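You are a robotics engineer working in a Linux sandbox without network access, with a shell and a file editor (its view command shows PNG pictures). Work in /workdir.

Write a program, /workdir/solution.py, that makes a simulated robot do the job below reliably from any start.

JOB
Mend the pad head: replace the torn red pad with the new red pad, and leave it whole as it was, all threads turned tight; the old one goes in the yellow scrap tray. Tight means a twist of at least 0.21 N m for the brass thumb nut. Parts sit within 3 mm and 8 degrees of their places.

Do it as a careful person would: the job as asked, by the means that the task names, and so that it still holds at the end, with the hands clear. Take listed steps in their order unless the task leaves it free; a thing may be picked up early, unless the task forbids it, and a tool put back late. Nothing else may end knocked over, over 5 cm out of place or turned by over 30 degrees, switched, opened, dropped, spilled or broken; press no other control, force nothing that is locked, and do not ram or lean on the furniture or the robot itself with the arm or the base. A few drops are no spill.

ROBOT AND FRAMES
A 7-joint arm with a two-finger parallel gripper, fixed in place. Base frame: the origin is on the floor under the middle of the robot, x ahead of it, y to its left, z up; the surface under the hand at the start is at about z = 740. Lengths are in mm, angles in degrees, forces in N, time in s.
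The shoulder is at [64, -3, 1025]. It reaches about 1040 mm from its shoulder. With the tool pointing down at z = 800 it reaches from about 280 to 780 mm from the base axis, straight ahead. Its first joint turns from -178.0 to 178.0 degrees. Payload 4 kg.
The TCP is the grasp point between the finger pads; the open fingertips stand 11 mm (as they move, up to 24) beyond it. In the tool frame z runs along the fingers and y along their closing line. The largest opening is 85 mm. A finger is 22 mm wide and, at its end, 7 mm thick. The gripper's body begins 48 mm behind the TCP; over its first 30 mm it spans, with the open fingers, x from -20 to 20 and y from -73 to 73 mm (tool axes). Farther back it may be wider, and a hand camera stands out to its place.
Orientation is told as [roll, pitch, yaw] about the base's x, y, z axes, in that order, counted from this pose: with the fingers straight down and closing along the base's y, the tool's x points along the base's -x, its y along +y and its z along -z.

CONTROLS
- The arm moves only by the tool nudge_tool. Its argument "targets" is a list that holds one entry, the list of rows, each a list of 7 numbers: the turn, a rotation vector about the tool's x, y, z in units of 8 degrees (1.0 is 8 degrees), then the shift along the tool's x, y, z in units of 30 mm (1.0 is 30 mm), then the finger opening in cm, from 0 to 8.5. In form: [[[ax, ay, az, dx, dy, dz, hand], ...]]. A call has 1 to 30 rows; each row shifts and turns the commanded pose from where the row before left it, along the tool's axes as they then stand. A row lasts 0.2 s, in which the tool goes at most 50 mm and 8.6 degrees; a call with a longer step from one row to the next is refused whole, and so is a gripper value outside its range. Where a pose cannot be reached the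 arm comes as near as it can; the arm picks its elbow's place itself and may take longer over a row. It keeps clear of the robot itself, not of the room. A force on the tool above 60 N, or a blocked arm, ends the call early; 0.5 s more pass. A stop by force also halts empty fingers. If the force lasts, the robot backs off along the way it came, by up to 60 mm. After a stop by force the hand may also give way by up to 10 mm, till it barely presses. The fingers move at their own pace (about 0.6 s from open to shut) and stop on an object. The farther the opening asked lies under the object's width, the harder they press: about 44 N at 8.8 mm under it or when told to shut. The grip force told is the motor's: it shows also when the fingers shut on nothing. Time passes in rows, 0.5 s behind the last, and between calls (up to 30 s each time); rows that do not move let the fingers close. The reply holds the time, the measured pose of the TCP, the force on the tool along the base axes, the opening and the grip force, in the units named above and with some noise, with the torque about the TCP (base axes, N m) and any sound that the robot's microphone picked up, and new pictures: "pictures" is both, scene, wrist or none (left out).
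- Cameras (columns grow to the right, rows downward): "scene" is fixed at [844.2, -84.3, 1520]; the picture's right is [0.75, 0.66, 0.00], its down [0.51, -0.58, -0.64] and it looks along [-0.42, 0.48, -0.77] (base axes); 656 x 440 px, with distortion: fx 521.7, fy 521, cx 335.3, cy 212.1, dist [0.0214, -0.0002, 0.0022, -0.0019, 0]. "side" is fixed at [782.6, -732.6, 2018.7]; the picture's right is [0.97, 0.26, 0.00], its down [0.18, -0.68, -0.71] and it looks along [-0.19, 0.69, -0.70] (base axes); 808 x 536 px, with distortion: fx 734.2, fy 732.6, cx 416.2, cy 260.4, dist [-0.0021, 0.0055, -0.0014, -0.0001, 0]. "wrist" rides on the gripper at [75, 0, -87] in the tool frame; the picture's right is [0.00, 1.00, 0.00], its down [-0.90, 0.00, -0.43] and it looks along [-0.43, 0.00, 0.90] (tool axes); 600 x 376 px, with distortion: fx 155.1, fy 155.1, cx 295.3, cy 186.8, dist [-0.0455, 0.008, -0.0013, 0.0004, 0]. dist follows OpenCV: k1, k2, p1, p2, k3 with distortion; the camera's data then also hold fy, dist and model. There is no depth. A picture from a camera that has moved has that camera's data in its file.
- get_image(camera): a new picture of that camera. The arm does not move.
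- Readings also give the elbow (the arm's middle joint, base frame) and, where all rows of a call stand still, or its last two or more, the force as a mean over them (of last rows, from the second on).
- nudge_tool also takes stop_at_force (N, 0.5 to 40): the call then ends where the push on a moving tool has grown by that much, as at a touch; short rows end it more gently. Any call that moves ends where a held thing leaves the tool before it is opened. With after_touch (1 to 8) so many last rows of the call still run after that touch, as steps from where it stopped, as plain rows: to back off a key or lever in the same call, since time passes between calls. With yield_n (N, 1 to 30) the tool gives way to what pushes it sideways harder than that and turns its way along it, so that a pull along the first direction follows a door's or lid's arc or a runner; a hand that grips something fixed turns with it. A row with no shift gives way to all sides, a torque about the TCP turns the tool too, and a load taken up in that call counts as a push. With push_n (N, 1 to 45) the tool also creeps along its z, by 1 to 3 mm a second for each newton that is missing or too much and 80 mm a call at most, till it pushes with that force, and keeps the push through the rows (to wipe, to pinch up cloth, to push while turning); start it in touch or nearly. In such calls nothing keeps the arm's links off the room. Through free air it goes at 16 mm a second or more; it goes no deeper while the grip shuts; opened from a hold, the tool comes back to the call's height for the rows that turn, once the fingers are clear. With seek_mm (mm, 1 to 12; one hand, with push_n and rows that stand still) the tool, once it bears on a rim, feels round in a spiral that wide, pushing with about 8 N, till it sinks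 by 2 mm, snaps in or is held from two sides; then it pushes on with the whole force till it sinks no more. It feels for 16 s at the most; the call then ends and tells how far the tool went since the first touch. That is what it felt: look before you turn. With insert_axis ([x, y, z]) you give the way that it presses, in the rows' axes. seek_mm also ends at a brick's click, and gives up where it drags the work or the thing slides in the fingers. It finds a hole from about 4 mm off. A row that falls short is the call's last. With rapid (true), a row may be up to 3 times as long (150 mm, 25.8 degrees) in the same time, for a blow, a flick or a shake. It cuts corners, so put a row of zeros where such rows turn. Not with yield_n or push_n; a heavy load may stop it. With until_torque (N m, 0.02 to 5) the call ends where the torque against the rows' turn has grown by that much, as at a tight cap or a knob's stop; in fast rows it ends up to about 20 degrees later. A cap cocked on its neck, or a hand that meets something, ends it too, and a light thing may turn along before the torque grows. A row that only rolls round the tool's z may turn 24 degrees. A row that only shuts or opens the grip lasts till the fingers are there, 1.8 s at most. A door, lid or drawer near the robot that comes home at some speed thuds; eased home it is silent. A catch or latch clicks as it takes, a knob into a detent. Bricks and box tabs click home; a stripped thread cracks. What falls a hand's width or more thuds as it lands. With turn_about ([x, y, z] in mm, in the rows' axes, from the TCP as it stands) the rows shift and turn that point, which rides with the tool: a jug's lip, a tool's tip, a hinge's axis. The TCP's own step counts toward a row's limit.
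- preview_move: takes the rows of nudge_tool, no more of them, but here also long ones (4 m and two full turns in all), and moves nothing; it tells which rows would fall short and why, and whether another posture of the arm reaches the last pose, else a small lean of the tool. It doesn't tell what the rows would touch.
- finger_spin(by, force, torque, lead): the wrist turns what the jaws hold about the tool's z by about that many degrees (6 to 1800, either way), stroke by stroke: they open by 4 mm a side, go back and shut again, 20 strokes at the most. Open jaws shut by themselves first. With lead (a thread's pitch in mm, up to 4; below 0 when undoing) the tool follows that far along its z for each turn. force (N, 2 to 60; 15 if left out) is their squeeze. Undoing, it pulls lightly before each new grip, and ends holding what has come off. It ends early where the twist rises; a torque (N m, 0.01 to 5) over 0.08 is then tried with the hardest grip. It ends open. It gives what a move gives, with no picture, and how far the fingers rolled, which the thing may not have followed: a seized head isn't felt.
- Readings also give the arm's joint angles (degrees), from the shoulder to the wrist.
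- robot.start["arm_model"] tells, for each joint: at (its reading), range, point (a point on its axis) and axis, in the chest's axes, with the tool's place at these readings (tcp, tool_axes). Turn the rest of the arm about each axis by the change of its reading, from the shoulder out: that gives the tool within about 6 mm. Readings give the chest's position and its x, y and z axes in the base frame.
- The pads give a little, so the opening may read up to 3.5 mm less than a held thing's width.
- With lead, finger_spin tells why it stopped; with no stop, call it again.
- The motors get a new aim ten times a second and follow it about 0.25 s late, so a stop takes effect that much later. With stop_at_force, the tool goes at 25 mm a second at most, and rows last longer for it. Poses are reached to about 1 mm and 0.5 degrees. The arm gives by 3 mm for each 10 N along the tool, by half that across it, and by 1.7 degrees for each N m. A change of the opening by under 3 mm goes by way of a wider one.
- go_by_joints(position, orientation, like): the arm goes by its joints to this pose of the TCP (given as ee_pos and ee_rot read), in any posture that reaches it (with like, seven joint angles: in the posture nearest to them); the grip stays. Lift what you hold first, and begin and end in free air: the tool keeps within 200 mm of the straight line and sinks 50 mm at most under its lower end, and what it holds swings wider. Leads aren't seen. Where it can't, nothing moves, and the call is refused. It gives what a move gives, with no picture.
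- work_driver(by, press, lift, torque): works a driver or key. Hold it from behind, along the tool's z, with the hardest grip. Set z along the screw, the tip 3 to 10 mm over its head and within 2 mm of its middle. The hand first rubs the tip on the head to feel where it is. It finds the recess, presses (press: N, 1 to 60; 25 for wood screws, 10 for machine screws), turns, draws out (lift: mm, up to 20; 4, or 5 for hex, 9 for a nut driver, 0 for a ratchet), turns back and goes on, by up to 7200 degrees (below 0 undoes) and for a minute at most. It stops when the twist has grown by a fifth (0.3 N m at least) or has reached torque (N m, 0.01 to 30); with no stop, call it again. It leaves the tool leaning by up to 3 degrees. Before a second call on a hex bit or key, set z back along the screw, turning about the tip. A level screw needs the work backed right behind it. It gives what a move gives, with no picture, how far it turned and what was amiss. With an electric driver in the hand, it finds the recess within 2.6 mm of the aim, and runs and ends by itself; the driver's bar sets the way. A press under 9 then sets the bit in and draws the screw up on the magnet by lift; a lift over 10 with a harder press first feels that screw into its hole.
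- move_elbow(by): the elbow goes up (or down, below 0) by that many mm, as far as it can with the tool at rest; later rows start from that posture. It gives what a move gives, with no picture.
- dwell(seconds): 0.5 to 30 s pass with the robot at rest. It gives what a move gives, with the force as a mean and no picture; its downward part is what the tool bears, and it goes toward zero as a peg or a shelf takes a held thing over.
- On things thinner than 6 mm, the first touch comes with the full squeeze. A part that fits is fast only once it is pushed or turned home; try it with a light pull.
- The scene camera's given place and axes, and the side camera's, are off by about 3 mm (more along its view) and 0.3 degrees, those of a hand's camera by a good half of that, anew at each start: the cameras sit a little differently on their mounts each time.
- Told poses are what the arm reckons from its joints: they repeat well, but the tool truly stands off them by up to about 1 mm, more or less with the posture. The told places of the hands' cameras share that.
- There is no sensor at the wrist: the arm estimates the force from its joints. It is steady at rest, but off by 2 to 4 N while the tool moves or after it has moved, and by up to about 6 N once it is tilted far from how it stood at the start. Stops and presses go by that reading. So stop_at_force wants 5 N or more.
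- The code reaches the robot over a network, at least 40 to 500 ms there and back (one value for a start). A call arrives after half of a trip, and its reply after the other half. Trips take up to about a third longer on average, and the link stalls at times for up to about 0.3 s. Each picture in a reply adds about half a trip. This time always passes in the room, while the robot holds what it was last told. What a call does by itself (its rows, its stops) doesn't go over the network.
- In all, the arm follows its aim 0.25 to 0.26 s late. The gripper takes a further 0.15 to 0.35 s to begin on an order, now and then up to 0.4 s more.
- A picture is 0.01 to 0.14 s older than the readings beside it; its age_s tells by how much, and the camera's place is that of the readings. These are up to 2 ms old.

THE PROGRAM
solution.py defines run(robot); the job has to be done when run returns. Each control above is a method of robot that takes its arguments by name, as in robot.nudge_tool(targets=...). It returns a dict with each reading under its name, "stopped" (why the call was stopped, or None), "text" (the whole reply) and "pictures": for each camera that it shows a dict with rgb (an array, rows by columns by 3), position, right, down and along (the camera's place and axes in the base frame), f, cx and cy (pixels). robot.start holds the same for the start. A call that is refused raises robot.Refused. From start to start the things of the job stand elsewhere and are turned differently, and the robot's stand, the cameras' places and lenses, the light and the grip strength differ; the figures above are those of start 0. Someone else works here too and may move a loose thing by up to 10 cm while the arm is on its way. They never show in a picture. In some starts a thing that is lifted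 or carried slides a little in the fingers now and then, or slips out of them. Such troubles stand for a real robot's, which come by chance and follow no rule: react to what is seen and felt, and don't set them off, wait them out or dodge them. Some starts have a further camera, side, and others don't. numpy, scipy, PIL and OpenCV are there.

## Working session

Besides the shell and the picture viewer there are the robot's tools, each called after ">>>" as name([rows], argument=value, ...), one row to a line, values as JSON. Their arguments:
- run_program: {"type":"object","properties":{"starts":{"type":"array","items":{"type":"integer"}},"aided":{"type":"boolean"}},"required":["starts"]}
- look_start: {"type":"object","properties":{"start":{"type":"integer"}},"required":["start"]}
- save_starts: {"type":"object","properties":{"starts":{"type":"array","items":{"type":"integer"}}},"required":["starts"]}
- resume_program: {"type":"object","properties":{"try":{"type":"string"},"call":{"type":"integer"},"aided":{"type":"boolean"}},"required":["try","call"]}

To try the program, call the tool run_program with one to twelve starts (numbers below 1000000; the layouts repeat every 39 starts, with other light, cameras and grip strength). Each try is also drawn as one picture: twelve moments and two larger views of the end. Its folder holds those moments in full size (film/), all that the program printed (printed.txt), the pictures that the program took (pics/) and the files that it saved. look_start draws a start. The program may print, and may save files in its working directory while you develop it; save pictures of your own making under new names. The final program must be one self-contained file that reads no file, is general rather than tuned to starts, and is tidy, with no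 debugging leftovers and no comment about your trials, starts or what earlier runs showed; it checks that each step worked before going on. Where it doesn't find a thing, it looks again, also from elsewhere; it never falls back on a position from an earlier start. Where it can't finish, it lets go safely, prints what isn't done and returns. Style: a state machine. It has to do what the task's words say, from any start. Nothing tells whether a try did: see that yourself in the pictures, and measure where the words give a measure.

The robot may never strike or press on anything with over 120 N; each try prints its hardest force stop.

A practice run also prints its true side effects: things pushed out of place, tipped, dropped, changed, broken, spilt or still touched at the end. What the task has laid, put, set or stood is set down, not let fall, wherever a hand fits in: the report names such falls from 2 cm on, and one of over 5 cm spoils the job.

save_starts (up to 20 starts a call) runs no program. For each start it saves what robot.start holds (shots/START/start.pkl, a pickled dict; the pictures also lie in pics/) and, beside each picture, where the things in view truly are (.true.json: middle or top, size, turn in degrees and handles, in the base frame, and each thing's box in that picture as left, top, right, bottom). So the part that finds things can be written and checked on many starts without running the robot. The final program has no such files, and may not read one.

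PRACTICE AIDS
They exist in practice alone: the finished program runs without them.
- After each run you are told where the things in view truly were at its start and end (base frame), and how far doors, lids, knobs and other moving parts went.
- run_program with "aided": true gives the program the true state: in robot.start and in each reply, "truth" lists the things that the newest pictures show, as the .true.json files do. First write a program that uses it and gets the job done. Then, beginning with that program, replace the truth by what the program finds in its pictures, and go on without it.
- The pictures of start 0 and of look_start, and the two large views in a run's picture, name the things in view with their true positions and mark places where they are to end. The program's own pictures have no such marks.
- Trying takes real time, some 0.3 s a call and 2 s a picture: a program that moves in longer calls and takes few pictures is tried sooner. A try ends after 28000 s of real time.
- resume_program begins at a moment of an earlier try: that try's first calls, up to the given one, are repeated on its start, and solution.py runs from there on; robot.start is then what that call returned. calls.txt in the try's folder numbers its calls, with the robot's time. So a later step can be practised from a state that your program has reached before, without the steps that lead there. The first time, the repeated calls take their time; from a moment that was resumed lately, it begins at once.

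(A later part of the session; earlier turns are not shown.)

```bash
cd /workdir; ls; wc -l src/*
```

```text
build.py
dev
dump.py
dump.txt
dump2.py
pics
runs
shots
solution.py
src
start0
  111 src/a_geometry.py
  162 src/b_shapes.py
  254 src/c_vision.py
  148 src/d_arm.py
  195 src/e_bench.py
  527 src/f_job.py
  110 src/z_dev.py
 1507 total
```

```bash
cd /workdir; cat src/a_geometry.py src/b_shapes.py
```

```text
"""Mend the pad head: swap its torn red pad for the new one and close it up again.

Lengths are in mm, angles in degrees and forces in N. A pose is a 4x4 matrix in the base
frame. A thing's own frame lies in the middle of its underside, z up and x along its length.
The hand's frame lies at the TCP, z toward the wrist and y along the closing line.
"""
import copy
import enum
import functools
import itertools
from dataclasses import dataclass

import cv2
import numpy as np
from scipy.ndimage import maximum_filter1d
from scipy.optimize import least_squares
from scipy.spatial.transform import Rotation


# ---------------------------------------------------------------- geometry

def frame(x=0.0, y=0.0, z=0.0, yaw=0.0, pitch=0.0, roll=0.0):
    pose = np.eye(4)
    pose[:3, :3] = Rotation.from_euler("ZYX", [yaw, pitch, roll], degrees=True).as_matrix()
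    pose[:3, 3] = x, y, z
    return pose


def motion(steps):
    """Poses for steps given as shift and rotation vector (..., 6)."""
    steps = np.asarray(steps, float)
    poses = np.tile(np.eye(4), steps.shape[:-1] + (1, 1))
    poses[..., :3, :3] = Rotation.from_rotvec(steps[..., 3:], degrees=True).as_matrix()
    poses[..., :3, 3] = steps[..., :3]
    return poses


def step_between(start, end):
    """Shift and rotation vector that lead from one pose to another, in the first one's axes."""
    step = inverse(start) @ end
    return np.r_[step[:3, 3], Rotation.from_matrix(step[:3, :3]).as_rotvec(degrees=True)]


def inverse(pose):
    return np.linalg.inv(pose)


def place(pose, points):
    return np.asarray(points) @ np.swapaxes(pose[..., :3, :3], -1, -2) + pose[..., None, :3, 3]


def shifted(pose, shift):
    moved = pose.copy()
    moved[:3, 3] += shift
    return moved


def raised(pose, height):
    return shifted(pose, (0, 0, height))


def distance(first, second):
    return float(np.linalg.norm(first[:3, 3] - second[:3, 3]))


def wrap(angle):
    return (angle + 180) % 360 - 180


def bearing(vector):
    return float(np.degrees(np.arctan2(vector[1], vector[0])))


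def tilt_of(pose):
    return float(np.degrees(np.arccos(np.clip(pose[2, 2], -1, 1))))


def yaw_of(pose):
    """The turn about the vertical that is left when the tilt is taken out."""
    return float(np.degrees(np.arctan2(pose[1, 0] - pose[0, 1], pose[0, 0] + pose[1, 1])))


def levelled(pose, z=None):
    return frame(pose[0, 3], pose[1, 3], pose[2, 3] if z is None else z, yaw_of(pose))


def spots_round(centre, radius, spacing=8.0):
    """A grid of places (x, y) within a circle."""
    ticks = np.arange(-radius, radius + 1, spacing)
    grid = np.array(list(itertools.product(ticks, ticks)))
    return grid[np.linalg.norm(grid, axis=1) <= radius] + centre[:2]


def block(length, width, bottom, top, x=0.0, y=0.0):
    return np.array(list(itertools.product((x - length / 2, x + length / 2),
                                           (y - width / 2, y + width / 2), (bottom, top))), float)


def lathe(profile, x=0.0, y=0.0):
    """Points on a round body whose profile is given as (diameter, height) pairs."""
    angles = np.linspace(0, 2 * np.pi, 24, endpoint=False)
    return np.array([(x + diameter / 2 * np.cos(angle), y + diameter / 2 * np.sin(angle), z)
                     for diameter, z in profile for angle in angles])


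def shell(points, spacing):
    """Points spread over the faces of the box that bounds the given points."""
    low, high = points.min(0), points.max(0)
    ticks = [np.linspace(a, b, int(np.ceil((b - a) / spacing)) + 1) for a, b in zip(low, high)]
    grid = np.array(list(itertools.product(*ticks)))
    return grid[((grid == low) | (grid == high)).any(1)]


# ---------------------------------------------------------------- the things of the job

GREEN, RED, YELLOW, BLUE, PALE, OTHER, UNSEEN = range(7)
BRIGHT, DARK = (1, 0, 0), (-1, 0, 0)
REDDISH, BLUISH, NOT_BLUE = (1, -1, 0), (-1, 0, 1), (1, 0, -1)

TABLE_GUESS = 740.0
STUDS = (-105.0, 105.0)
POCKETS = (-48.0, 0.0, 48.0)
PAD_SEAT, PLATE_SEAT, PLATE_TOP, THREAD_START = 22.0, 31.0, 40.0, 48.0
LEAD = 1.25


@dataclass
class Patch:
    """A convex body of one colour; other colours in `also` may show on or before it."""
    points: np.ndarray
    colour: int
    also: tuple = ()
    weight: float = 1.0


@dataclass
class Outline:
    """A convex body that stands out in a mix of R, G and B; without one it only hides others.

    A sheer body may be lighter or darker than what is round it.
    """
    points: np.ndarray
    mix: tuple = None
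    sheer: bool = False


@dataclass
class Grip:
    """A way to hold a part: its width there, the fingertips' height over its underside, how far
    the fingers are told to close beyond that width, and whether they square the part up."""
    width: float
    tips: float
    squeeze: float
    squares: bool = True


@dataclass
class Shape:
    """How a thing looks, the boxes that it fills, and how it is handled.

    `entry` is how far it sinks into its place, `lean` how far it may tip over in a fall.
    """
    patches: list
    outlines: list
    bodies: list
    grips: tuple = ()
    symmetry: int = 2
    entry: float = 3.0
    lean: float = 45.0


DOME = lathe([(32.3, 9), (33.3, 20), (32.6, 26), (28.5, 32), (21.6, 37), (14.5, 40.5), (5, 42.8)])
PAD = Shape(
    patches=[Patch(DOME, RED, weight=2), Patch(block(42, 42, 8, 9), PALE, (RED,))],
    outlines=[Outline(DOME, REDDISH), Outline(block(41.6, 41.6, 9, 9), BRIGHT)],
    bodies=[block(42, 42, 0, 9), block(32, 32, 9, 30), block(22, 22, 30, 43)],
    grips=(Grip(42, 3.7, 7), Grip(33.5, 12.5, 5, squares=False)), symmetry=4, lean=125)

NUT = Shape(
    patches=[Patch(lathe([(30, 8), (30, 16)]), YELLOW, (PALE,))],
    outlines=[Outline(lathe([(29.7, 16)]), BRIGHT), Outline(lathe([(8.5, 16)]), DARK)],
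    bodies=[block(28, 28, 0, 16)],
    grips=(Grip(30, 3.5, 9),), symmetry=24, entry=5, lean=95)

PLATE = Shape(
    patches=[Patch(block(55, 56, 0, 9, x), BLUE, (PALE,)) for x in (-95.5, 95.5)]
    + [Patch(block(136, 10, 3, 12, y=y), BLUE, (PALE,), 0.5) for y in (-23, 23)],
    outlines=[Outline(block(246.8, 56.5, 8.7, 8.7), BLUISH)]
    + [Outline(lathe([(9.5, 8.8)], x), NOT_BLUE) for x in STUDS]
    + [Outline(lathe([(36.4, 12)], x), NOT_BLUE) for x in POCKETS],
    bodies=[block(246, 56, 0, 9), block(146, 51, 9, 12)],
    grips=(Grip(56, 1.5, 8),), entry=22)

COVER = Shape(
    patches=[Patch(block(150, 56, 28, 32), PALE, (OTHER,))],
    outlines=[Outline(block(149.2, 55.4, 31.8, 31.8), BRIGHT, sheer=True)],
    bodies=[block(150, 56, 0, 32)],
    grips=(Grip(56, 12, 5.5),))

HEAD = Shape(
    patches=[Patch(lathe([(30, 50), (30, 56)], x), YELLOW, (PALE,)) for x in STUDS]
    + [Patch(block(48, 56, 31, 40, x), BLUE, (YELLOW, PALE)) for x in (-99, 99)]
    + [Patch(block(292, 84, 12, 14), PALE, (BLUE, YELLOW, RED, OTHER), weight=2)],
    outlines=[Outline(block(292, 84.1, 13.6, 13.6), BRIGHT), Outline(block(246, 56, 14, 40)),
              Outline(block(150, 56, 40, 72))]
    + [Outline(face.points + (x, 0, PLATE_TOP), face.mix) for x in STUDS for face in NUT.outlines]
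    + [Outline(lathe([(8, 16)], x, y), DARK) for x in (-136, 136) for y in (-30, 30)],
    bodies=[block(292, 84, 0, 14), block(246, 56, 14, 25)]
    + [block(side, side, 25, top, x) for x in STUDS for side, top in ((20, 31), (8, 53))])

TRAY_FLOOR = 4.0
TRAY = Shape(
    patches=[Patch(np.vstack([block(128, 98, 0, 0), block(152, 92, 38, 38), block(122, 122, 38, 38)]),
                   YELLOW)],
    outlines=[],
    bodies=[block(16, 112, 0, 41, x=x) for x in (-69, 69)]
    + [block(142, 16, 0, 41, y=y) for y in (-54, 54)])

SHEET = place(frame(z=4, roll=60), block(420, 300, 0, 0, y=150))
LEAFLET = Shape(
    patches=[Patch(SHEET, PALE, (BLUE, YELLOW, RED))],
    outlines=[Outline(SHEET, BRIGHT)],
    bodies=[block(424, 156 - 0.57 * z, z, z + 12, y=78 + 0.285 * z) for z in range(0, 265, 12)],
    symmetry=1)


class Thing:
    """A thing on the table: where it is, where it belongs and where it may be put by."""

    def __init__(self, name, shape, pose):
        self.name, self.shape, self.pose = name, shape, pose
        self.seat, self.spot = pose, None
        self.skin = np.vstack([shell(body, 12) for body in shape.bodies])
        self.height = self.skin[:, 2].max()

    def gap_to(self, points, pose=None):
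        """The least distance of the points from the thing; below zero if one is inside."""
        local = place(inverse(self.pose if pose is None else pose), points)[:, None]
        beyond = np.maximum(np.min(self.shape.bodies, 1) - local, local - np.max(self.shape.bodies, 1))
        return float((np.linalg.norm(np.maximum(beyond, 0), axis=-1) + np.minimum(beyond.max(-1), 0)).min())

    def twins(self, pose):
        """All poses that look like the given one."""
        count = self.shape.symmetry
        return [pose @ frame(yaw=360 * k / count) for k in range(count)]

    def twin_near(self, pose, other):
        return max(self.twins(pose), key=lambda twin: np.trace(twin[:3, :3].T @ other[:3, :3]))


def finger_reach(opening):
    """How far the fingertips stand beyond the TCP."""
    return float(np.interp(opening, [0, 30, 42, 56, 70, 85], [24, 23.4, 22.3, 19.8, 16.2, 11]))


def finger_blocks(opening):
    tip = -finger_reach(opening)
    return [block(length, outer - inner, tip + bottom, tip + top, y=side * (opening + inner + outer) / 2)
            for side in (-1, 1)
            for length, inner, outer, bottom, top in ((22, 0, 7.5, 0, 20), (22, 0, 14, 20, 38),
                                                      (28, 8, 33, 40, 62))]


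def hand_blocks(opening):
    """Boxes round the fingers, the gripper's body, the wrist and the cameras on them."""
    return finger_blocks(opening) + [
        block(40, 146, 48, 80), block(76, 100, 80, 150), block(92, 92, 150, 330),
        block(36, 40, 70, 115, x=-76), block(42, 44, 65, 115, x=51), block(40, 92, 145, 185, x=-58)]


@functools.cache
def hand_skin(opening):
    return np.vstack([shell(body, 11 if body[0, 2] < 45 else 22) for body in hand_blocks(opening)])
```

```bash
cd /workdir; cat src/c_vision.py src/d_arm.py
```

```text
# ---------------------------------------------------------------- seeing

def is_green(rgb):
    red, green, blue = np.moveaxis(rgb, -1, 0)
    return (green > 1.13 * red) & (green > 1.05 * blue) & (green > 22)


def white_balance(rgb):
    """Gains that give the table top the same green in every camera."""
    rgb = rgb.astype(np.float32)
    table = rgb[is_green(rgb) & (rgb[..., 1] > 30)]
    return np.array([49, 71, 50]) / np.median(table, axis=0) if len(table) > 500 else np.ones(3)


def colour_classes(raw, gains):
    raw = cv2.GaussianBlur(raw, (0, 0), 0.6)
    rgb = raw * gains
    red, green, blue = np.moveaxis(np.where(raw.max(-1, keepdims=True) > 250, raw, rgb), -1, 0)
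    glare = raw[..., 0] > 245
    return np.select(
        [is_green(rgb),
         (red > 1.7 * green) & (red > 1.7 * blue) & (red > 35),
         (blue < np.where(glare, 0.82, 0.62) * np.minimum(red, green)) & (red > 40),
         (red < 0.66 * blue) & (blue > 45),
         rgb.max(-1) < 62,
         blue > 0.79 * red],
        [GREEN, RED, YELLOW, BLUE, UNSEEN, PALE], OTHER).astype(np.uint8)


def sample(image, pixels):
    """The image's values at pixels of any array shape; zero outside of it."""
    flat = np.clip(pixels.reshape(-1, 2), -9, 9999).astype(np.float32)
    grid = np.resize(flat, (len(flat) // 1024 + 1, 1024, 2))
    values = cv2.remap(image, grid, None, cv2.INTER_LINEAR)
    return values.ravel()[:len(flat)].reshape(pixels.shape[:-1])


class View:
    """One picture, freed of distortion, with its camera and the colour class of each pixel."""

    def __init__(self, picture, gains):
        self.focal = np.array([picture["f"], picture.get("fy", picture["f"])])
        self.centre = np.array([picture["cx"], picture["cy"]]) - 0.5
        matrix = np.vstack([np.column_stack([np.diag(self.focal), self.centre]), (0, 0, 1)])
        raw = np.asarray(picture["rgb"], np.float32)
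        maps = cv2.initUndistortRectifyMap(matrix, np.array(picture.get("dist", [0.0] * 5)), None,
                                           matrix, raw.shape[1::-1], cv2.CV_32FC1)
        raw = cv2.remap(raw, *maps, cv2.INTER_CUBIC)
        self.rgb = (raw * gains).astype(np.float32)
        self.classes = colour_classes(raw, gains)
        self.hidden = np.zeros(self.classes.shape, np.uint8)
        self.camera = np.eye(4)
        self.camera[:3] = np.column_stack([picture[k] for k in ("right", "down", "along", "position")])

    def corrected(self, correction):
        view = copy.copy(self)
        view.camera = self.camera @ correction
        return view

    def project(self, points):
        local = (points - self.camera[:3, 3]) @ self.camera[:3, :3]
        return self.centre + self.focal * local[..., :2] / np.maximum(local[..., 2:], 5.0)

    def paint(self, image, points, value):
        hull = cv2.convexHull(np.round(self.project(points) * 8).astype(np.int32))
        cv2.fillConvexPoly(image, hull, value, shift=3)

    def hide(self, points):
        self.paint(self.hidden, points, 1)
        self.paint(self.classes, points, UNSEEN)

    def shows(self, points):
        """The share of the points that lie in the picture and not behind the robot."""
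        return float(sample(np.float32(self.classes != UNSEEN), self.project(points)).mean())


class Finder:
    """Rates poses of a shape by the colours that it would cover, and searches for the best.

    Pixels that the known other things account for neither count for a pose nor against it.
    """

    COMPASS = np.array([np.cos(np.radians(np.arange(7, 360, 22.5))),
                        np.sin(np.radians(np.arange(7, 360, 22.5)))])
    RINGS, SHARES, HALO = np.array([0.35, 0.68, 0.92]), np.array([0.28, 0.38, 0.34]), 1.12

    def __init__(self, shape, views, others, table):
        self.shape, self.views, self.table = shape, views, table
        self.size = np.ptp(np.vstack(shape.bodies)[:, 0])
        self.random = np.random.default_rng(0)
        self.evidence = []
        for view in views:
            expected = np.full_like(view.classes, UNSEEN)
            drawn = [(place(thing.pose, patch.points), patch.colour)
                     for thing in others for patch in thing.shape.patches]
            for points, colour in sorted(drawn, key=lambda item: item[0][:, 2].max()):
                view.paint(expected, points, colour)
            self.evidence.append([self._weigh(view.classes, expected, patch) for patch in shape.patches])

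    @staticmethod
    def _weigh(classes, expected, patch):
        own = classes == patch.colour
        taken = cv2.dilate(np.uint8(expected == patch.colour), np.ones((3, 3), np.uint8)) > 0
        wrong = ~own & ~np.isin(classes, patch.also + (UNSEEN,))
        return cv2.GaussianBlur(np.float32(own & ~taken) - np.float32(wrong), (0, 0), 0.8)

    def rate(self, poses):
        """About 1 where the shape fills an area of its colours, 0 or less where it doesn't."""
        total = np.zeros(len(poses))
        for view, maps in zip(self.views, self.evidence):
            for patch, evidence in zip(self.shape.patches, maps):
                points = place(poses, patch.points)
                extremes = (view.project(points) @ self.COMPASS).argmax(1)
                middle = points.mean(1, keepdims=True)
                first = np.take_along_axis(points, extremes[..., None], 1) - middle
                second = np.roll(first, -1, axis=1)
                areas = np.linalg.norm(np.cross(first, second), axis=-1) + 1e-6
                rim = np.stack([first + (second - first) * share for share in (0.12, 0.5, 0.88)])
                inside = sum(share * sample(evidence, view.project(middle + ring * rim))
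                             for ring, share in zip(self.RINGS, self.SHARES))
                beyond = np.maximum(sample(evidence, view.project(middle + self.HALO * rim)), 0)
                total += patch.weight * ((inside - 0.6 * beyond).mean(0) * areas).sum(1) / areas.sum(1)
        return total / (len(self.views) * sum(patch.weight for patch in self.shape.patches))

    def quality(self, pose):
        """The rating of a pose, counted over those views that can show it."""
        points = place(pose, np.vstack([ring * patch.points + (1 - ring) * patch.points.mean(0)
                                        for patch in self.shape.patches for ring in self.RINGS]))
        shown = sum(view.shows(points) for view in self.views)
        return float(self.rate(pose[None])[0]) * len(self.views) / max(shown, 0.4 * len(self.views))

    def _possible(self, poses):
        lowest = place(poses, np.vstack(self.shape.bodies))[..., 2].min(1)
        return poses[(lowest > self.table - 7) & (poses[:, 2, 2] > np.cos(np.radians(self.shape.lean)))]

    def polish(self, poses, tumbled=False):
        """Improves on the given poses by ever smaller random steps."""
        pivot = frame(*np.vstack(self.shape.bodies).mean(0))
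        shift = 5 + self.size / 15
        spread = np.array([shift, shift, 4, 9, 9, 12] if tumbled else [shift, shift, 0, 0, 0, 12])
        for shrink in 0.78 ** np.arange(12):
            steps = self.random.normal(size=(200, 6)) * spread * shrink * self.random.random((200, 1))
            parents = poses[self.random.integers(len(poses), size=200)]
            children = parents @ pivot @ motion(2 * steps) @ inverse(pivot)
            poses = np.concatenate([poses, self._possible(children)])
            poses = poses[np.argsort(-self.rate(poses))[:10]]
        return poses[0]

    def search(self, spots, tumbled=False, yaws=(-180, 180)):
        """The best pose over the given spots (x, y): upright on the table, or lying anyhow."""
        key = self.shape.patches[0].points.mean(0)
        heights = np.arange(8, 90, 14) if tumbled else key[2:]
        anchors = np.vstack([np.column_stack([spots, np.full(len(spots), self.table + height)])
                             for height in heights])
        votes = sum(sample(maps[0], view.project(anchors)) for view, maps in zip(self.views, self.evidence))
        odds = np.maximum(votes, 1e-3) ** 2
        anchors = self.random.choice(anchors, 5000, p=odds / odds.sum())
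        poses = motion(np.outer(self.random.uniform(*yaws, len(anchors)), [0, 0, 0, 0, 0, 1]))
        if tumbled:
            leans = self.random.choice([5, 25, 90], (len(poses), 1))
            poses = poses @ motion(self.random.normal(size=(len(poses), 6)) * leans * [0, 0, 0, 1, 1, 0])
        poses[:, :3, 3] = anchors - poses[:, :3, :3] @ key
        poses = self._possible(poses)
        poses = poses[np.argsort(-self.rate(poses))]
        found = []
        while len(poses) and len(found) < 4:
            near = np.linalg.norm(poses[:, :3, 3] - poses[0, :3, 3], axis=1) < 30 + self.size / 8
            found.append(self.polish(poses[near][:10], tumbled))
            poses = poses[~near]
        return found[int(self.rate(np.array(found)).argmax())]


def outline_points(view, shape, pose):
    """For each outline, its visible points in the shape's frame and their normals in the picture."""
    for outline in shape.outlines:
        if outline.mix is None:
            continue
        world = place(pose, outline.points)
        covered = view.hidden.copy()
        for other in shape.outlines:
            solid = np.ptp(other.points[:, 2]) > 0
            if solid and place(pose, other.points)[:, 2].mean() > world[:, 2].mean():
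                view.paint(covered, place(pose, other.points), 1)
        covered[[0, -1]] = covered[:, [0, -1]] = 1
        clear = np.float32(cv2.dilate(covered, np.ones((5, 5), np.uint8)) == 0)
        pixels = view.project(world)
        ring = cv2.convexHull(np.float32(pixels), returnPoints=False)[:, 0]
        ring = np.r_[ring, ring[0]]
        sides = np.diff(pixels[ring], axis=0)
        lengths = np.linalg.norm(sides, axis=1) + 1e-9
        marks = np.r_[0, np.cumsum(lengths)]
        stations = np.linspace(0, marks[-1], int(np.clip(marks[-1] / 2, 12, 160)), endpoint=False)
        side = np.searchsorted(marks, stations, side="right") - 1
        points = np.column_stack([np.interp(stations, marks, axis) for axis in outline.points[ring].T])
        normals = sides[side, ::-1] * (1, -1) / lengths[side, None]
        keep = sample(clear, view.project(place(pose, points))) > 0.99
        yield outline, points[keep], normals[keep]


def match_edges(view, shape, pose, span):
    """Pairs outline points with the best edge within `span` pixels across the outline.

    Gives the points, their normals, the edges' pixels and whether each edge is distinct.
    """
    offsets = np.arange(-span - 1.5, span + 1.51, 0.5)
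    matches = []
    for outline, points, normals in outline_points(view, shape, pose):
        pixels = view.project(place(pose, points))
        image = view.rgb @ np.float32(outline.mix)
        across = pixels[:, None] + offsets[:, None] * normals[:, None]
        profile = sum(sample(image, across + k * normals[:, None, ::-1] * (1, -1)) for k in (-1, 0, 1)) / 3
        drop = profile[:, :-4] - profile[:, 4:]
        if outline.sheer:
            drop = np.where(profile[:, :-4] > 150, np.abs(drop), drop)
        crest = drop[:, 1:-1] >= np.maximum(drop[:, :-2], drop[:, 2:])
        best = (crest * drop[:, 1:-1] * np.exp(-0.5 * (offsets[3:-3] / span) ** 2)).argmax(1) + 1
        before, peak, after = (drop[np.arange(len(drop)), best + k] for k in (-1, 0, 1))
        fine = np.clip(0.25 * (after - before) / np.maximum(2 * peak - before - after, 1e-3), -0.5, 0.5)
        edges = pixels + (offsets[best + 2] + fine)[:, None] * normals
        matches.append((points, normals, edges, (peak > 9) & (peak >= np.maximum(before, after))))
    return [np.concatenate(column) for column in zip(*matches)]


def fit_edges(shape, views, pose, freedom, camera_freedom=(0,) * 6, spans=(6, 4, 2.5, 1.5)):
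    """Moves a pose, within about `freedom` (shifts and turns), till its outlines lie on edges.

    Gives the pose, the share of the outline that found an edge, and the cameras' correction.
    """
    scale = np.r_[freedom, camera_freedom, 0.2]
    free = scale > 0
    state = np.zeros(free.sum())

    def unpack(values):
        full = np.zeros(len(scale))
        full[free] = values * scale[free]
        return pose @ motion(full[:6]), motion(full[6:12]), full[12]

    def misses(values):
        moved, correction, swell = unpack(values)
        return np.concatenate([
            (((view.corrected(correction).project(place(moved, points)) - edges) * normals).sum(1) + swell)[distinct]
            for view, (points, normals, edges, distinct) in zip(views, matches)])

    for span in spans:
        matches = [match_edges(view.corrected(unpack(state)[1]), shape, unpack(state)[0], span)
                   for view in views]
        for tolerance in (span / 2, span / 4):
            weights = 1.5 / np.sqrt(1 + (misses(state) / tolerance) ** 2)
            state = least_squares(lambda values: np.r_[weights * misses(values), values], state,
                                  method="lm", max_nfev=60).x
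    support = (np.abs(misses(state)) < 1).sum() / max(sum(len(match[0]) for match in matches), 20)
    return unpack(state)[0], float(support), unpack(state)[1]


# ---------------------------------------------------------------- the robot

class Setback(Exception):
    """A step didn't work; it may be tried again."""


class Arm:
    """Turns poses of the hand into rows for nudge_tool, and keeps the newest readings."""

    ROLL_LIMIT = 158.0
    TOOL_SIGNS = np.array([-1, 1, -1, -1, 1, -1])

    def __init__(self, robot):
        self.robot = robot
        self.read(robot.start)
        self.aim, self.opening = self.pose, min(self.width, 85.0)
        self.load, self.hold = None, None
        model = robot.start["arm_model"]
        joints = np.array(model["point"])
        self.shoulder = robot.start["chest position"] + np.r_[joints[0, :2], joints[1, 2]]
        self.span = np.linalg.norm(joints[[3, 5]] - joints[[1, 3]], axis=1).sum() - 12
        self.hand_length = np.linalg.norm(joints[5] - model["tcp"])

    def read(self, reply):
        roll, pitch, yaw = reply["ee_rot"]
        self.pose = frame(*reply["ee_pos"], yaw, pitch, roll)
        self.reply, self.width = reply, reply["width"]

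    def wrist(self, pose):
        return pose[:3, 3] + self.hand_length * pose[:3, 2]

    def swing(self, pose):
        return bearing(self.wrist(pose) - self.shoulder)

    def roll_at(self, pose):
        """What the last joint reads at a pose with the elbow up; near its ends, on its present side."""
        roll, reading = wrap(180 + yaw_of(pose) - self.swing(pose)), self.reply["joint angles"][6]
        return roll if abs(roll - reading) < 305 else reading + wrap(roll - reading)

    def reaches(self, pose):
        outward = self.wrist(pose) - self.shoulder
        return (np.linalg.norm(outward[:2]) > 250 and np.linalg.norm(outward) < self.span
                and abs(self.roll_at(pose)) < self.ROLL_LIMIT)

    def line(self, start, end, stride):
        """Poses along a straight way; the hand turns the way round that its last joint allows."""
        turn = self.roll_at(end) - self.roll_at(start) + wrap(self.swing(end) - self.swing(start))
        first, last = (step_between(np.eye(4), pose @ frame(yaw=-yaw_of(pose))) for pose in (start, end))
        count = int(max(distance(start, end) / stride,
                        np.hypot(turn, np.linalg.norm(last[3:] - first[3:])) / 7)) + 1
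        return [motion(first + share * (last - first)) @ frame(yaw=yaw_of(start) + share * turn)
                for share in np.arange(1, count + 1) / count]

    def follow(self, poses, **options):
        """Goes through the poses, a row for each. Tells whether a touch ended the way."""
        for index in range(0, len(poses), 30):
            start, batch = self.aim, poses[index:index + 30]
            steps = [step_between(a, b) * self.TOOL_SIGNS for a, b in zip([start] + batch, batch)]
            rows = [np.r_[step[3:] / 8, step[:3] / 30, self.opening / 10].round(6).tolist() for step in steps]
            self.read(self.robot.nudge_tool(targets=[rows], **options))
            stop, text = self.reply["stopped"], self.reply["text"]
            short = "out of reach" in text
            if stop and "row's line" in text:
                way = batch[-1][:3, 3] - start[:3, 3]
                self.aim = shifted(start, way * (way @ (self.pose - start)[:3, 3]) / max(way @ way, 1e-6))
            else:
                self.aim = self.pose if stop or short else batch[-1]
            if self.load:
                self.load.pose = self.pose @ self.hold
                if self.reply["grip_force"] < 3:
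                    lost, self.load = self.load, None
                    raise Setback(f"the {lost.name} slipped out of the fingers")
            if short or (stop and not {"stop_at_force", "seek_mm"} & set(options)):
                raise Setback(f"the arm stopped short: {stop or 'out of reach'}")
            if stop:
                return True
        return False

    def move(self, goal, stride=30.0):
        self.follow(self.line(self.aim, goal, stride) + [goal])

    def feel(self, goal, force=8.0, stride=4.5):
        """Moves straight to the goal unless something is met first; tells whether it was."""
        return self.follow(self.line(self.aim, goal, stride), stop_at_force=force)

    def trim(self):
        """Makes the next move take up most of what the hand stands off its aim; tells if that is little."""
        miss = step_between(self.aim, self.pose)
        self.aim = self.aim @ motion(0.7 * miss)
        return np.abs(miss[:3]).max() < 0.35 and np.abs(miss[3:]).max() < 0.25

    def settle(self, goal, rounds=2):
        for _ in range(rounds):
            self.move(goal)
            if self.trim():
                break

    def set_fingers(self, opening):
        self.opening = min(opening, 85.0)
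        self.follow([self.aim] * 2)

    def stroke(self, opening, turn, rise=0.0):
        """Sets the fingers, then rolls the hand about its own axis while it rises."""
        self.opening = opening
        count = int(abs(turn) / 23.9) + 1
        self.follow([self.aim @ frame(z=rise * share, yaw=turn * share)
                     for share in np.r_[0:count + 1, count] / count])


class Eyes:
    """Takes pictures and masks the robot in them."""

    def __init__(self, arm):
        self.arm = arm
        self.gains = {name: white_balance(picture["rgb"])
                      for name, picture in arm.robot.start["pictures"].items()}
        self.correction = np.eye(4)

    def middle(self, height):
        """The place at that height which the scene camera looks at."""
        position, along = (np.array(self.arm.robot.start["pictures"]["scene"][k]) for k in ("position", "along"))
        return position + along * (height - position[2]) / along[2]

    def wrist(self, hide_load=True):
        arm = self.arm
        arm.follow([arm.aim], pictures="wrist")
        view = View(arm.reply["pictures"]["wrist"], self.gains["wrist"]).corrected(self.correction)
        return self._masked(view, hand_blocks(arm.width)[:7], hide_load)

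    def fixed(self):
        arm, views = self.arm, []
        joints = [arm.shoulder, np.array(arm.reply["elbow"]), arm.wrist(arm.pose)]
        girth = block(90, 90, -45, 45)
        for name in sorted(set(self.gains) - {"wrist"}):
            view = View(arm.robot.get_image(camera=name)["pictures"][name], self.gains[name])
            for first, second in zip(joints, joints[1:]):
                view.hide(np.vstack([first + girth, second + girth]))
            views.append(self._masked(view, hand_blocks(arm.width), True))
        return views

    def _masked(self, view, blocks, hide_load):
        for body in blocks:
            view.hide(place(self.arm.pose, body))
        if hide_load and self.arm.load:
            view.hide(place(self.arm.load.pose, self.arm.load.skin))
        return view
```

```bash
cd /workdir; cat src/e_bench.py
```

```text
# ---------------------------------------------------------------- planning on the bench

@dataclass
class Grasp:
    """The hand's pose in a part's frame, and how wide the fingers stand on their way there."""
    grip: Grip
    offset: np.ndarray
    opening: float


def grasp_offset(grip, spin=0.0, pitch=0.0, along=0.0):
    """The hand's pose in a part's frame; a pitched hand keeps its fingers' lower corners as high."""
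    slope = np.sin(np.radians(pitch))
    return (frame(x=along, yaw=spin) @ frame(x=-6 * slope, z=grip.tips + 11 * abs(slope), pitch=pitch)
            @ frame(z=finger_reach(grip.width)))


class Bench:
    """What stands where on the table, and the grasps, ways and places that this leaves free."""

    CELL, EXTENT = 4.0, 1100.0
    LOOSE_HEIGHT, HEADROOM = 41.0, 7.0

    def __init__(self, arm):
        self.arm = arm
        self.table = TABLE_GUESS
        self.things = []
        self.head = None
        self.corner = arm.shoulder[:2] - self.EXTENT
        self.room = np.zeros((int(2 * self.EXTENT / self.CELL),) * 2, np.float32)

    def add(self, name, shape, pose):
        self.things.append(Thing(name, shape, pose))
        return self.things[-1]

    def others(self, thing=None):
        return [other for other in self.things if other not in (thing, self.arm.load)]

    def finder(self, shape, views, thing=None):
        return Finder(shape, views, self.others(thing), self.table)

    def lies_flat(self, pose):
        return tilt_of(pose) < 6 and abs(pose[2, 3] - self.table) < 2.5

    def set_table(self, height):
        for thing in self.things:
            thing.pose = thing.seat = raised(thing.pose, height - self.table)
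        self.table = height

    def cells(self, points):
        return (points[..., :2] - self.corner) / self.CELL

    def map_free_room(self, views):
        """Notes for each place on the table how far the bare green reaches round it."""
        x, y = np.meshgrid(*(low + self.CELL * np.arange(len(self.room)) for low in self.corner))
        points = np.stack([x, y, np.full_like(x, self.table)], -1)
        bare = np.uint8(np.any([sample(np.float32(view.classes == GREEN), view.project(points)) > 0.9
                                for view in views], axis=0))
        self.room = cv2.distanceTransform(cv2.medianBlur(bare, 3), cv2.DIST_L2, 5) * self.CELL

    def gap(self, points, ignoring=None):
        return min((thing.gap_to(points) for thing in self.others(ignoring)), default=np.inf)

    def hand_gap(self, pose, opening, ignoring=None):
        """The room between the hand and the things; none where it would meet the table."""
        points = place(pose, hand_skin(round(opening)))
        return self.gap(points, ignoring) if points[:, 2].min() > self.table + 0.5 else -1.0

    def workable(self, pose, openings, ignoring=None):
        """The least room that the hand has at a pose and over it, or -1 if it can't get there."""
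        above = pose @ frame(z=35)
        if tilt_of(pose) > 52 or not all(map(self.arm.reaches, (pose, above, raised(above, 25)))):
            return -1.0
        return min([self.hand_gap(pose, opening, ignoring) for opening in openings]
                   + [self.hand_gap(above, max(openings), ignoring)])

    def relief(self):
        """For each place on the table, the height of what stands on it or close by."""
        tops = np.zeros_like(self.room)
        bodies = [place(thing.pose, body) for thing in self.others() for body in thing.shape.bodies]
        for body in sorted(bodies, key=lambda body: body[:, 2].max()):
            hull = cv2.convexHull(np.int32(self.cells(body).round()))
            cv2.fillConvexPoly(tops, hull, float(body[:, 2].max() - self.table))
        return cv2.dilate(tops, cv2.getStructuringElement(cv2.MORPH_ELLIPSE, (5, 5)))

    def route(self, goal):
        """Poses along a way to the goal, straight or bowed, that stays low but clear of all things,
        of loose ones wherever they are, and keeps a load over the bare table where it can."""
        arm, relief = self.arm, self.relief()
        load = place(arm.hold, arm.load.skin) if arm.load else np.empty((0, 3))
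        skin = np.vstack([hand_skin(round(arm.opening)), load])
        stride = 20 if arm.load else 30
        length = distance(arm.aim, goal) + 1
        aside = frame(yaw=bearing((goal - arm.aim)[:3, 3]))[:3, 1]
        options = []
        for bow in (0, 35, -35, 70, -70, 110, -110):
            poses = np.array([arm.aim] + arm.line(arm.aim, goal, stride * length / (length + 2 * abs(bow))))
            poses[:, :3, 3] += np.outer(bow * np.sin(np.linspace(0, np.pi, len(poses))), aside)
            points = place(poses, skin)
            tops = np.maximum(sample(relief, self.cells(points)), self.LOOSE_HEIGHT)
            lifts = np.maximum(self.table + tops + self.HEADROOM - points[..., 2], 0).max(1)
            poses[:, 2, 3] = maximum_filter1d(poses[:, 2, 3] + lifts, 3)
            corners = [arm.aim, poses[0], *poses, poses[-1], goal, goal]
            steps = np.diff(np.array(corners)[:, :3, 3], axis=0)
            cost = np.linalg.norm(steps * (1, 1, 3), axis=1).sum()
            cost += 500 * sum(not arm.reaches(pose) for pose in poses)
            if arm.load:
                under = self.cells(place(poses, load))
                cost += 60 * ((sample(relief, under) > 0) | (sample(self.room, under) < 15)).any(1).sum()
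            options.append((cost, corners))
        corners = min(options, key=lambda option: option[0])[1]
        return [pose for start, end in zip(corners, corners[1:]) for pose in arm.line(start, end, 1.3 * stride)]

    def viewpoint(self, target, height, along, across, yaw=0):
        """A pose to look from, drawn toward the robot till it is clear and within reach."""
        pose = frame(*target[:2], self.table + height, yaw_of(self.head.pose) + yaw) @ frame(along, across)
        for _ in range(40):
            if self.arm.reaches(raised(pose, 15)) and self.hand_gap(pose, self.arm.opening) > 12:
                break
            outward = (pose[:3, 3] - self.arm.shoulder) * (1, 1, 0)
            radius = np.linalg.norm(outward)
            pose = shifted(pose, outward / radius * (-10 if radius > 420 else 10) + (0, 0, 3))
        return pose

    def best_grasp(self, part):
        """The most upright and central grasp that leaves the hand room."""
        options = []
        length = np.ptp(part.skin[:, 0])
        for grip in part.shape.grips:
            spins = np.arange(0, 360, 360 / part.shape.symmetry if grip.squares else 15)
            alongs = (0, -0.15 * length, 0.15 * length, -0.3 * length, 0.3 * length) if length > 100 else (0,)
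            for spin, pitch, along, spare in itertools.product(spins, range(-60, 61, 10), alongs, (18, 10)):
                offset = grasp_offset(grip, spin, pitch, along)
                pose = part.pose @ offset
                if tilt_of(pose) < 52:
                    cost = (0.7 * abs(pitch) + 0.01 * pitch ** 2 + 0.012 * tilt_of(pose) ** 2 + 0.6 * abs(along)
                            + 25 * (not grip.squares) + 18 - spare
                            + abs(self.arm.roll_at(pose) - self.arm.roll_at(self.head.pose)) / 60)
                    options.append((cost, Grasp(grip, offset, grip.width + spare)))
        best, least = None, np.inf
        for cost, grasp in sorted(options, key=lambda option: option[0]):
            if cost >= least:
                break
            room = self.workable(part.pose @ grasp.offset, (grasp.grip.width, grasp.opening), part)
            cost += 7 * max(5 - room, 0)
            if room > 0 and cost < least:
                best, least = grasp, cost
        if best is None:
            raise Setback(f"the hand finds no room to take the {part.name}")
        return best

    def find_spot(self, part, hold):
        """The nearest bare place where a part, held so, can be put by and taken up again.

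        A part that is held very much aslant is set on its edge, from where it rights itself.
        """
        grip = part.shape.grips[0]
        openings = (grip.width + 18,)
        near = (part.pose if part.spot is None else part.spot)[:2, 3]
        booked = [thing for thing in self.others(part) if thing.spot is not None]
        centres = place(self.head.pose, np.pad(spots_round(np.zeros(2), 400, 10), ((0, 0), (0, 1))))[:, :2]
        facing = yaw_of(self.head.pose) + (yaw_of(hold) if part.shape.symmetry > 2 else 0)
        slant = frame(yaw=bearing(inverse(hold)[:3, 2]))
        lean = slant @ frame(pitch=-np.clip(tilt_of(hold) - 30, 0, 25)) @ inverse(slant)
        lean = raised(lean, -place(lean, part.skin)[:, 2].min())
        options = []
        for turn in (0, 180, -90, 90, -45, 45):
            pose = frame(z=self.table, yaw=facing + turn)
            sole = place(pose, part.skin[part.skin[:, 2] == 0])[:, :2]
            room = sample(self.room, self.cells(centres[:, None] + sole)).min(1)
            costs = np.linalg.norm(centres - near, axis=1) + 6 * np.maximum(34 - room, 0) + 40 * (turn != 0)
            options += [(cost, pose, centre) for cost, centre in zip(costs[room > 14], centres[room > 14])]
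        for _, pose, centre in sorted(options, key=lambda option: option[0]):
            pose = shifted(pose, (*centre, 0))
            skin = place(pose, part.skin)
            if (all(thing.gap_to(skin, thing.spot) > 28 for thing in booked) and self.gap(skin, part) > 26
                    and all(self.workable(pose @ offset, openings, part) > 6
                            for offset in (lean @ inverse(hold), grasp_offset(grip)))):
                return pose @ lean
        raise Setback(f"there is no free place for the {part.name}")

    def find_tray_place(self, tray, part, hold):
        """Where to set a part down in the tray; the hand leans outward if it must, to reach."""
        outward = frame(yaw=bearing(tray.pose[:3, 3] - self.arm.shoulder))
        facing = yaw_of(self.head.pose) + yaw_of(hold)
        options = itertools.product((0, -14, 14, -28, 28), (0, -13, 13), range(-165, 180, 15), range(0, 41, 5))
        for x, y, turn, lean in sorted(options, key=lambda o: np.hypot(o[0], o[1]) + abs(o[2]) / 8 + 4 * o[3]):
            pose = outward @ frame(pitch=-lean) @ inverse(outward) @ frame(yaw=facing + turn)
            pose[:3, 3] = place(tray.pose, [(x, y, TRAY_FLOOR - place(pose, part.skin)[:, 2].min())])[0]
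            if (tray.gap_to(place(pose, part.skin)) > 8
                    and self.workable(pose @ inverse(hold), (self.arm.width + 14,)) > 5):
                return pose
        raise Setback("the hand can't get into the tray")
```

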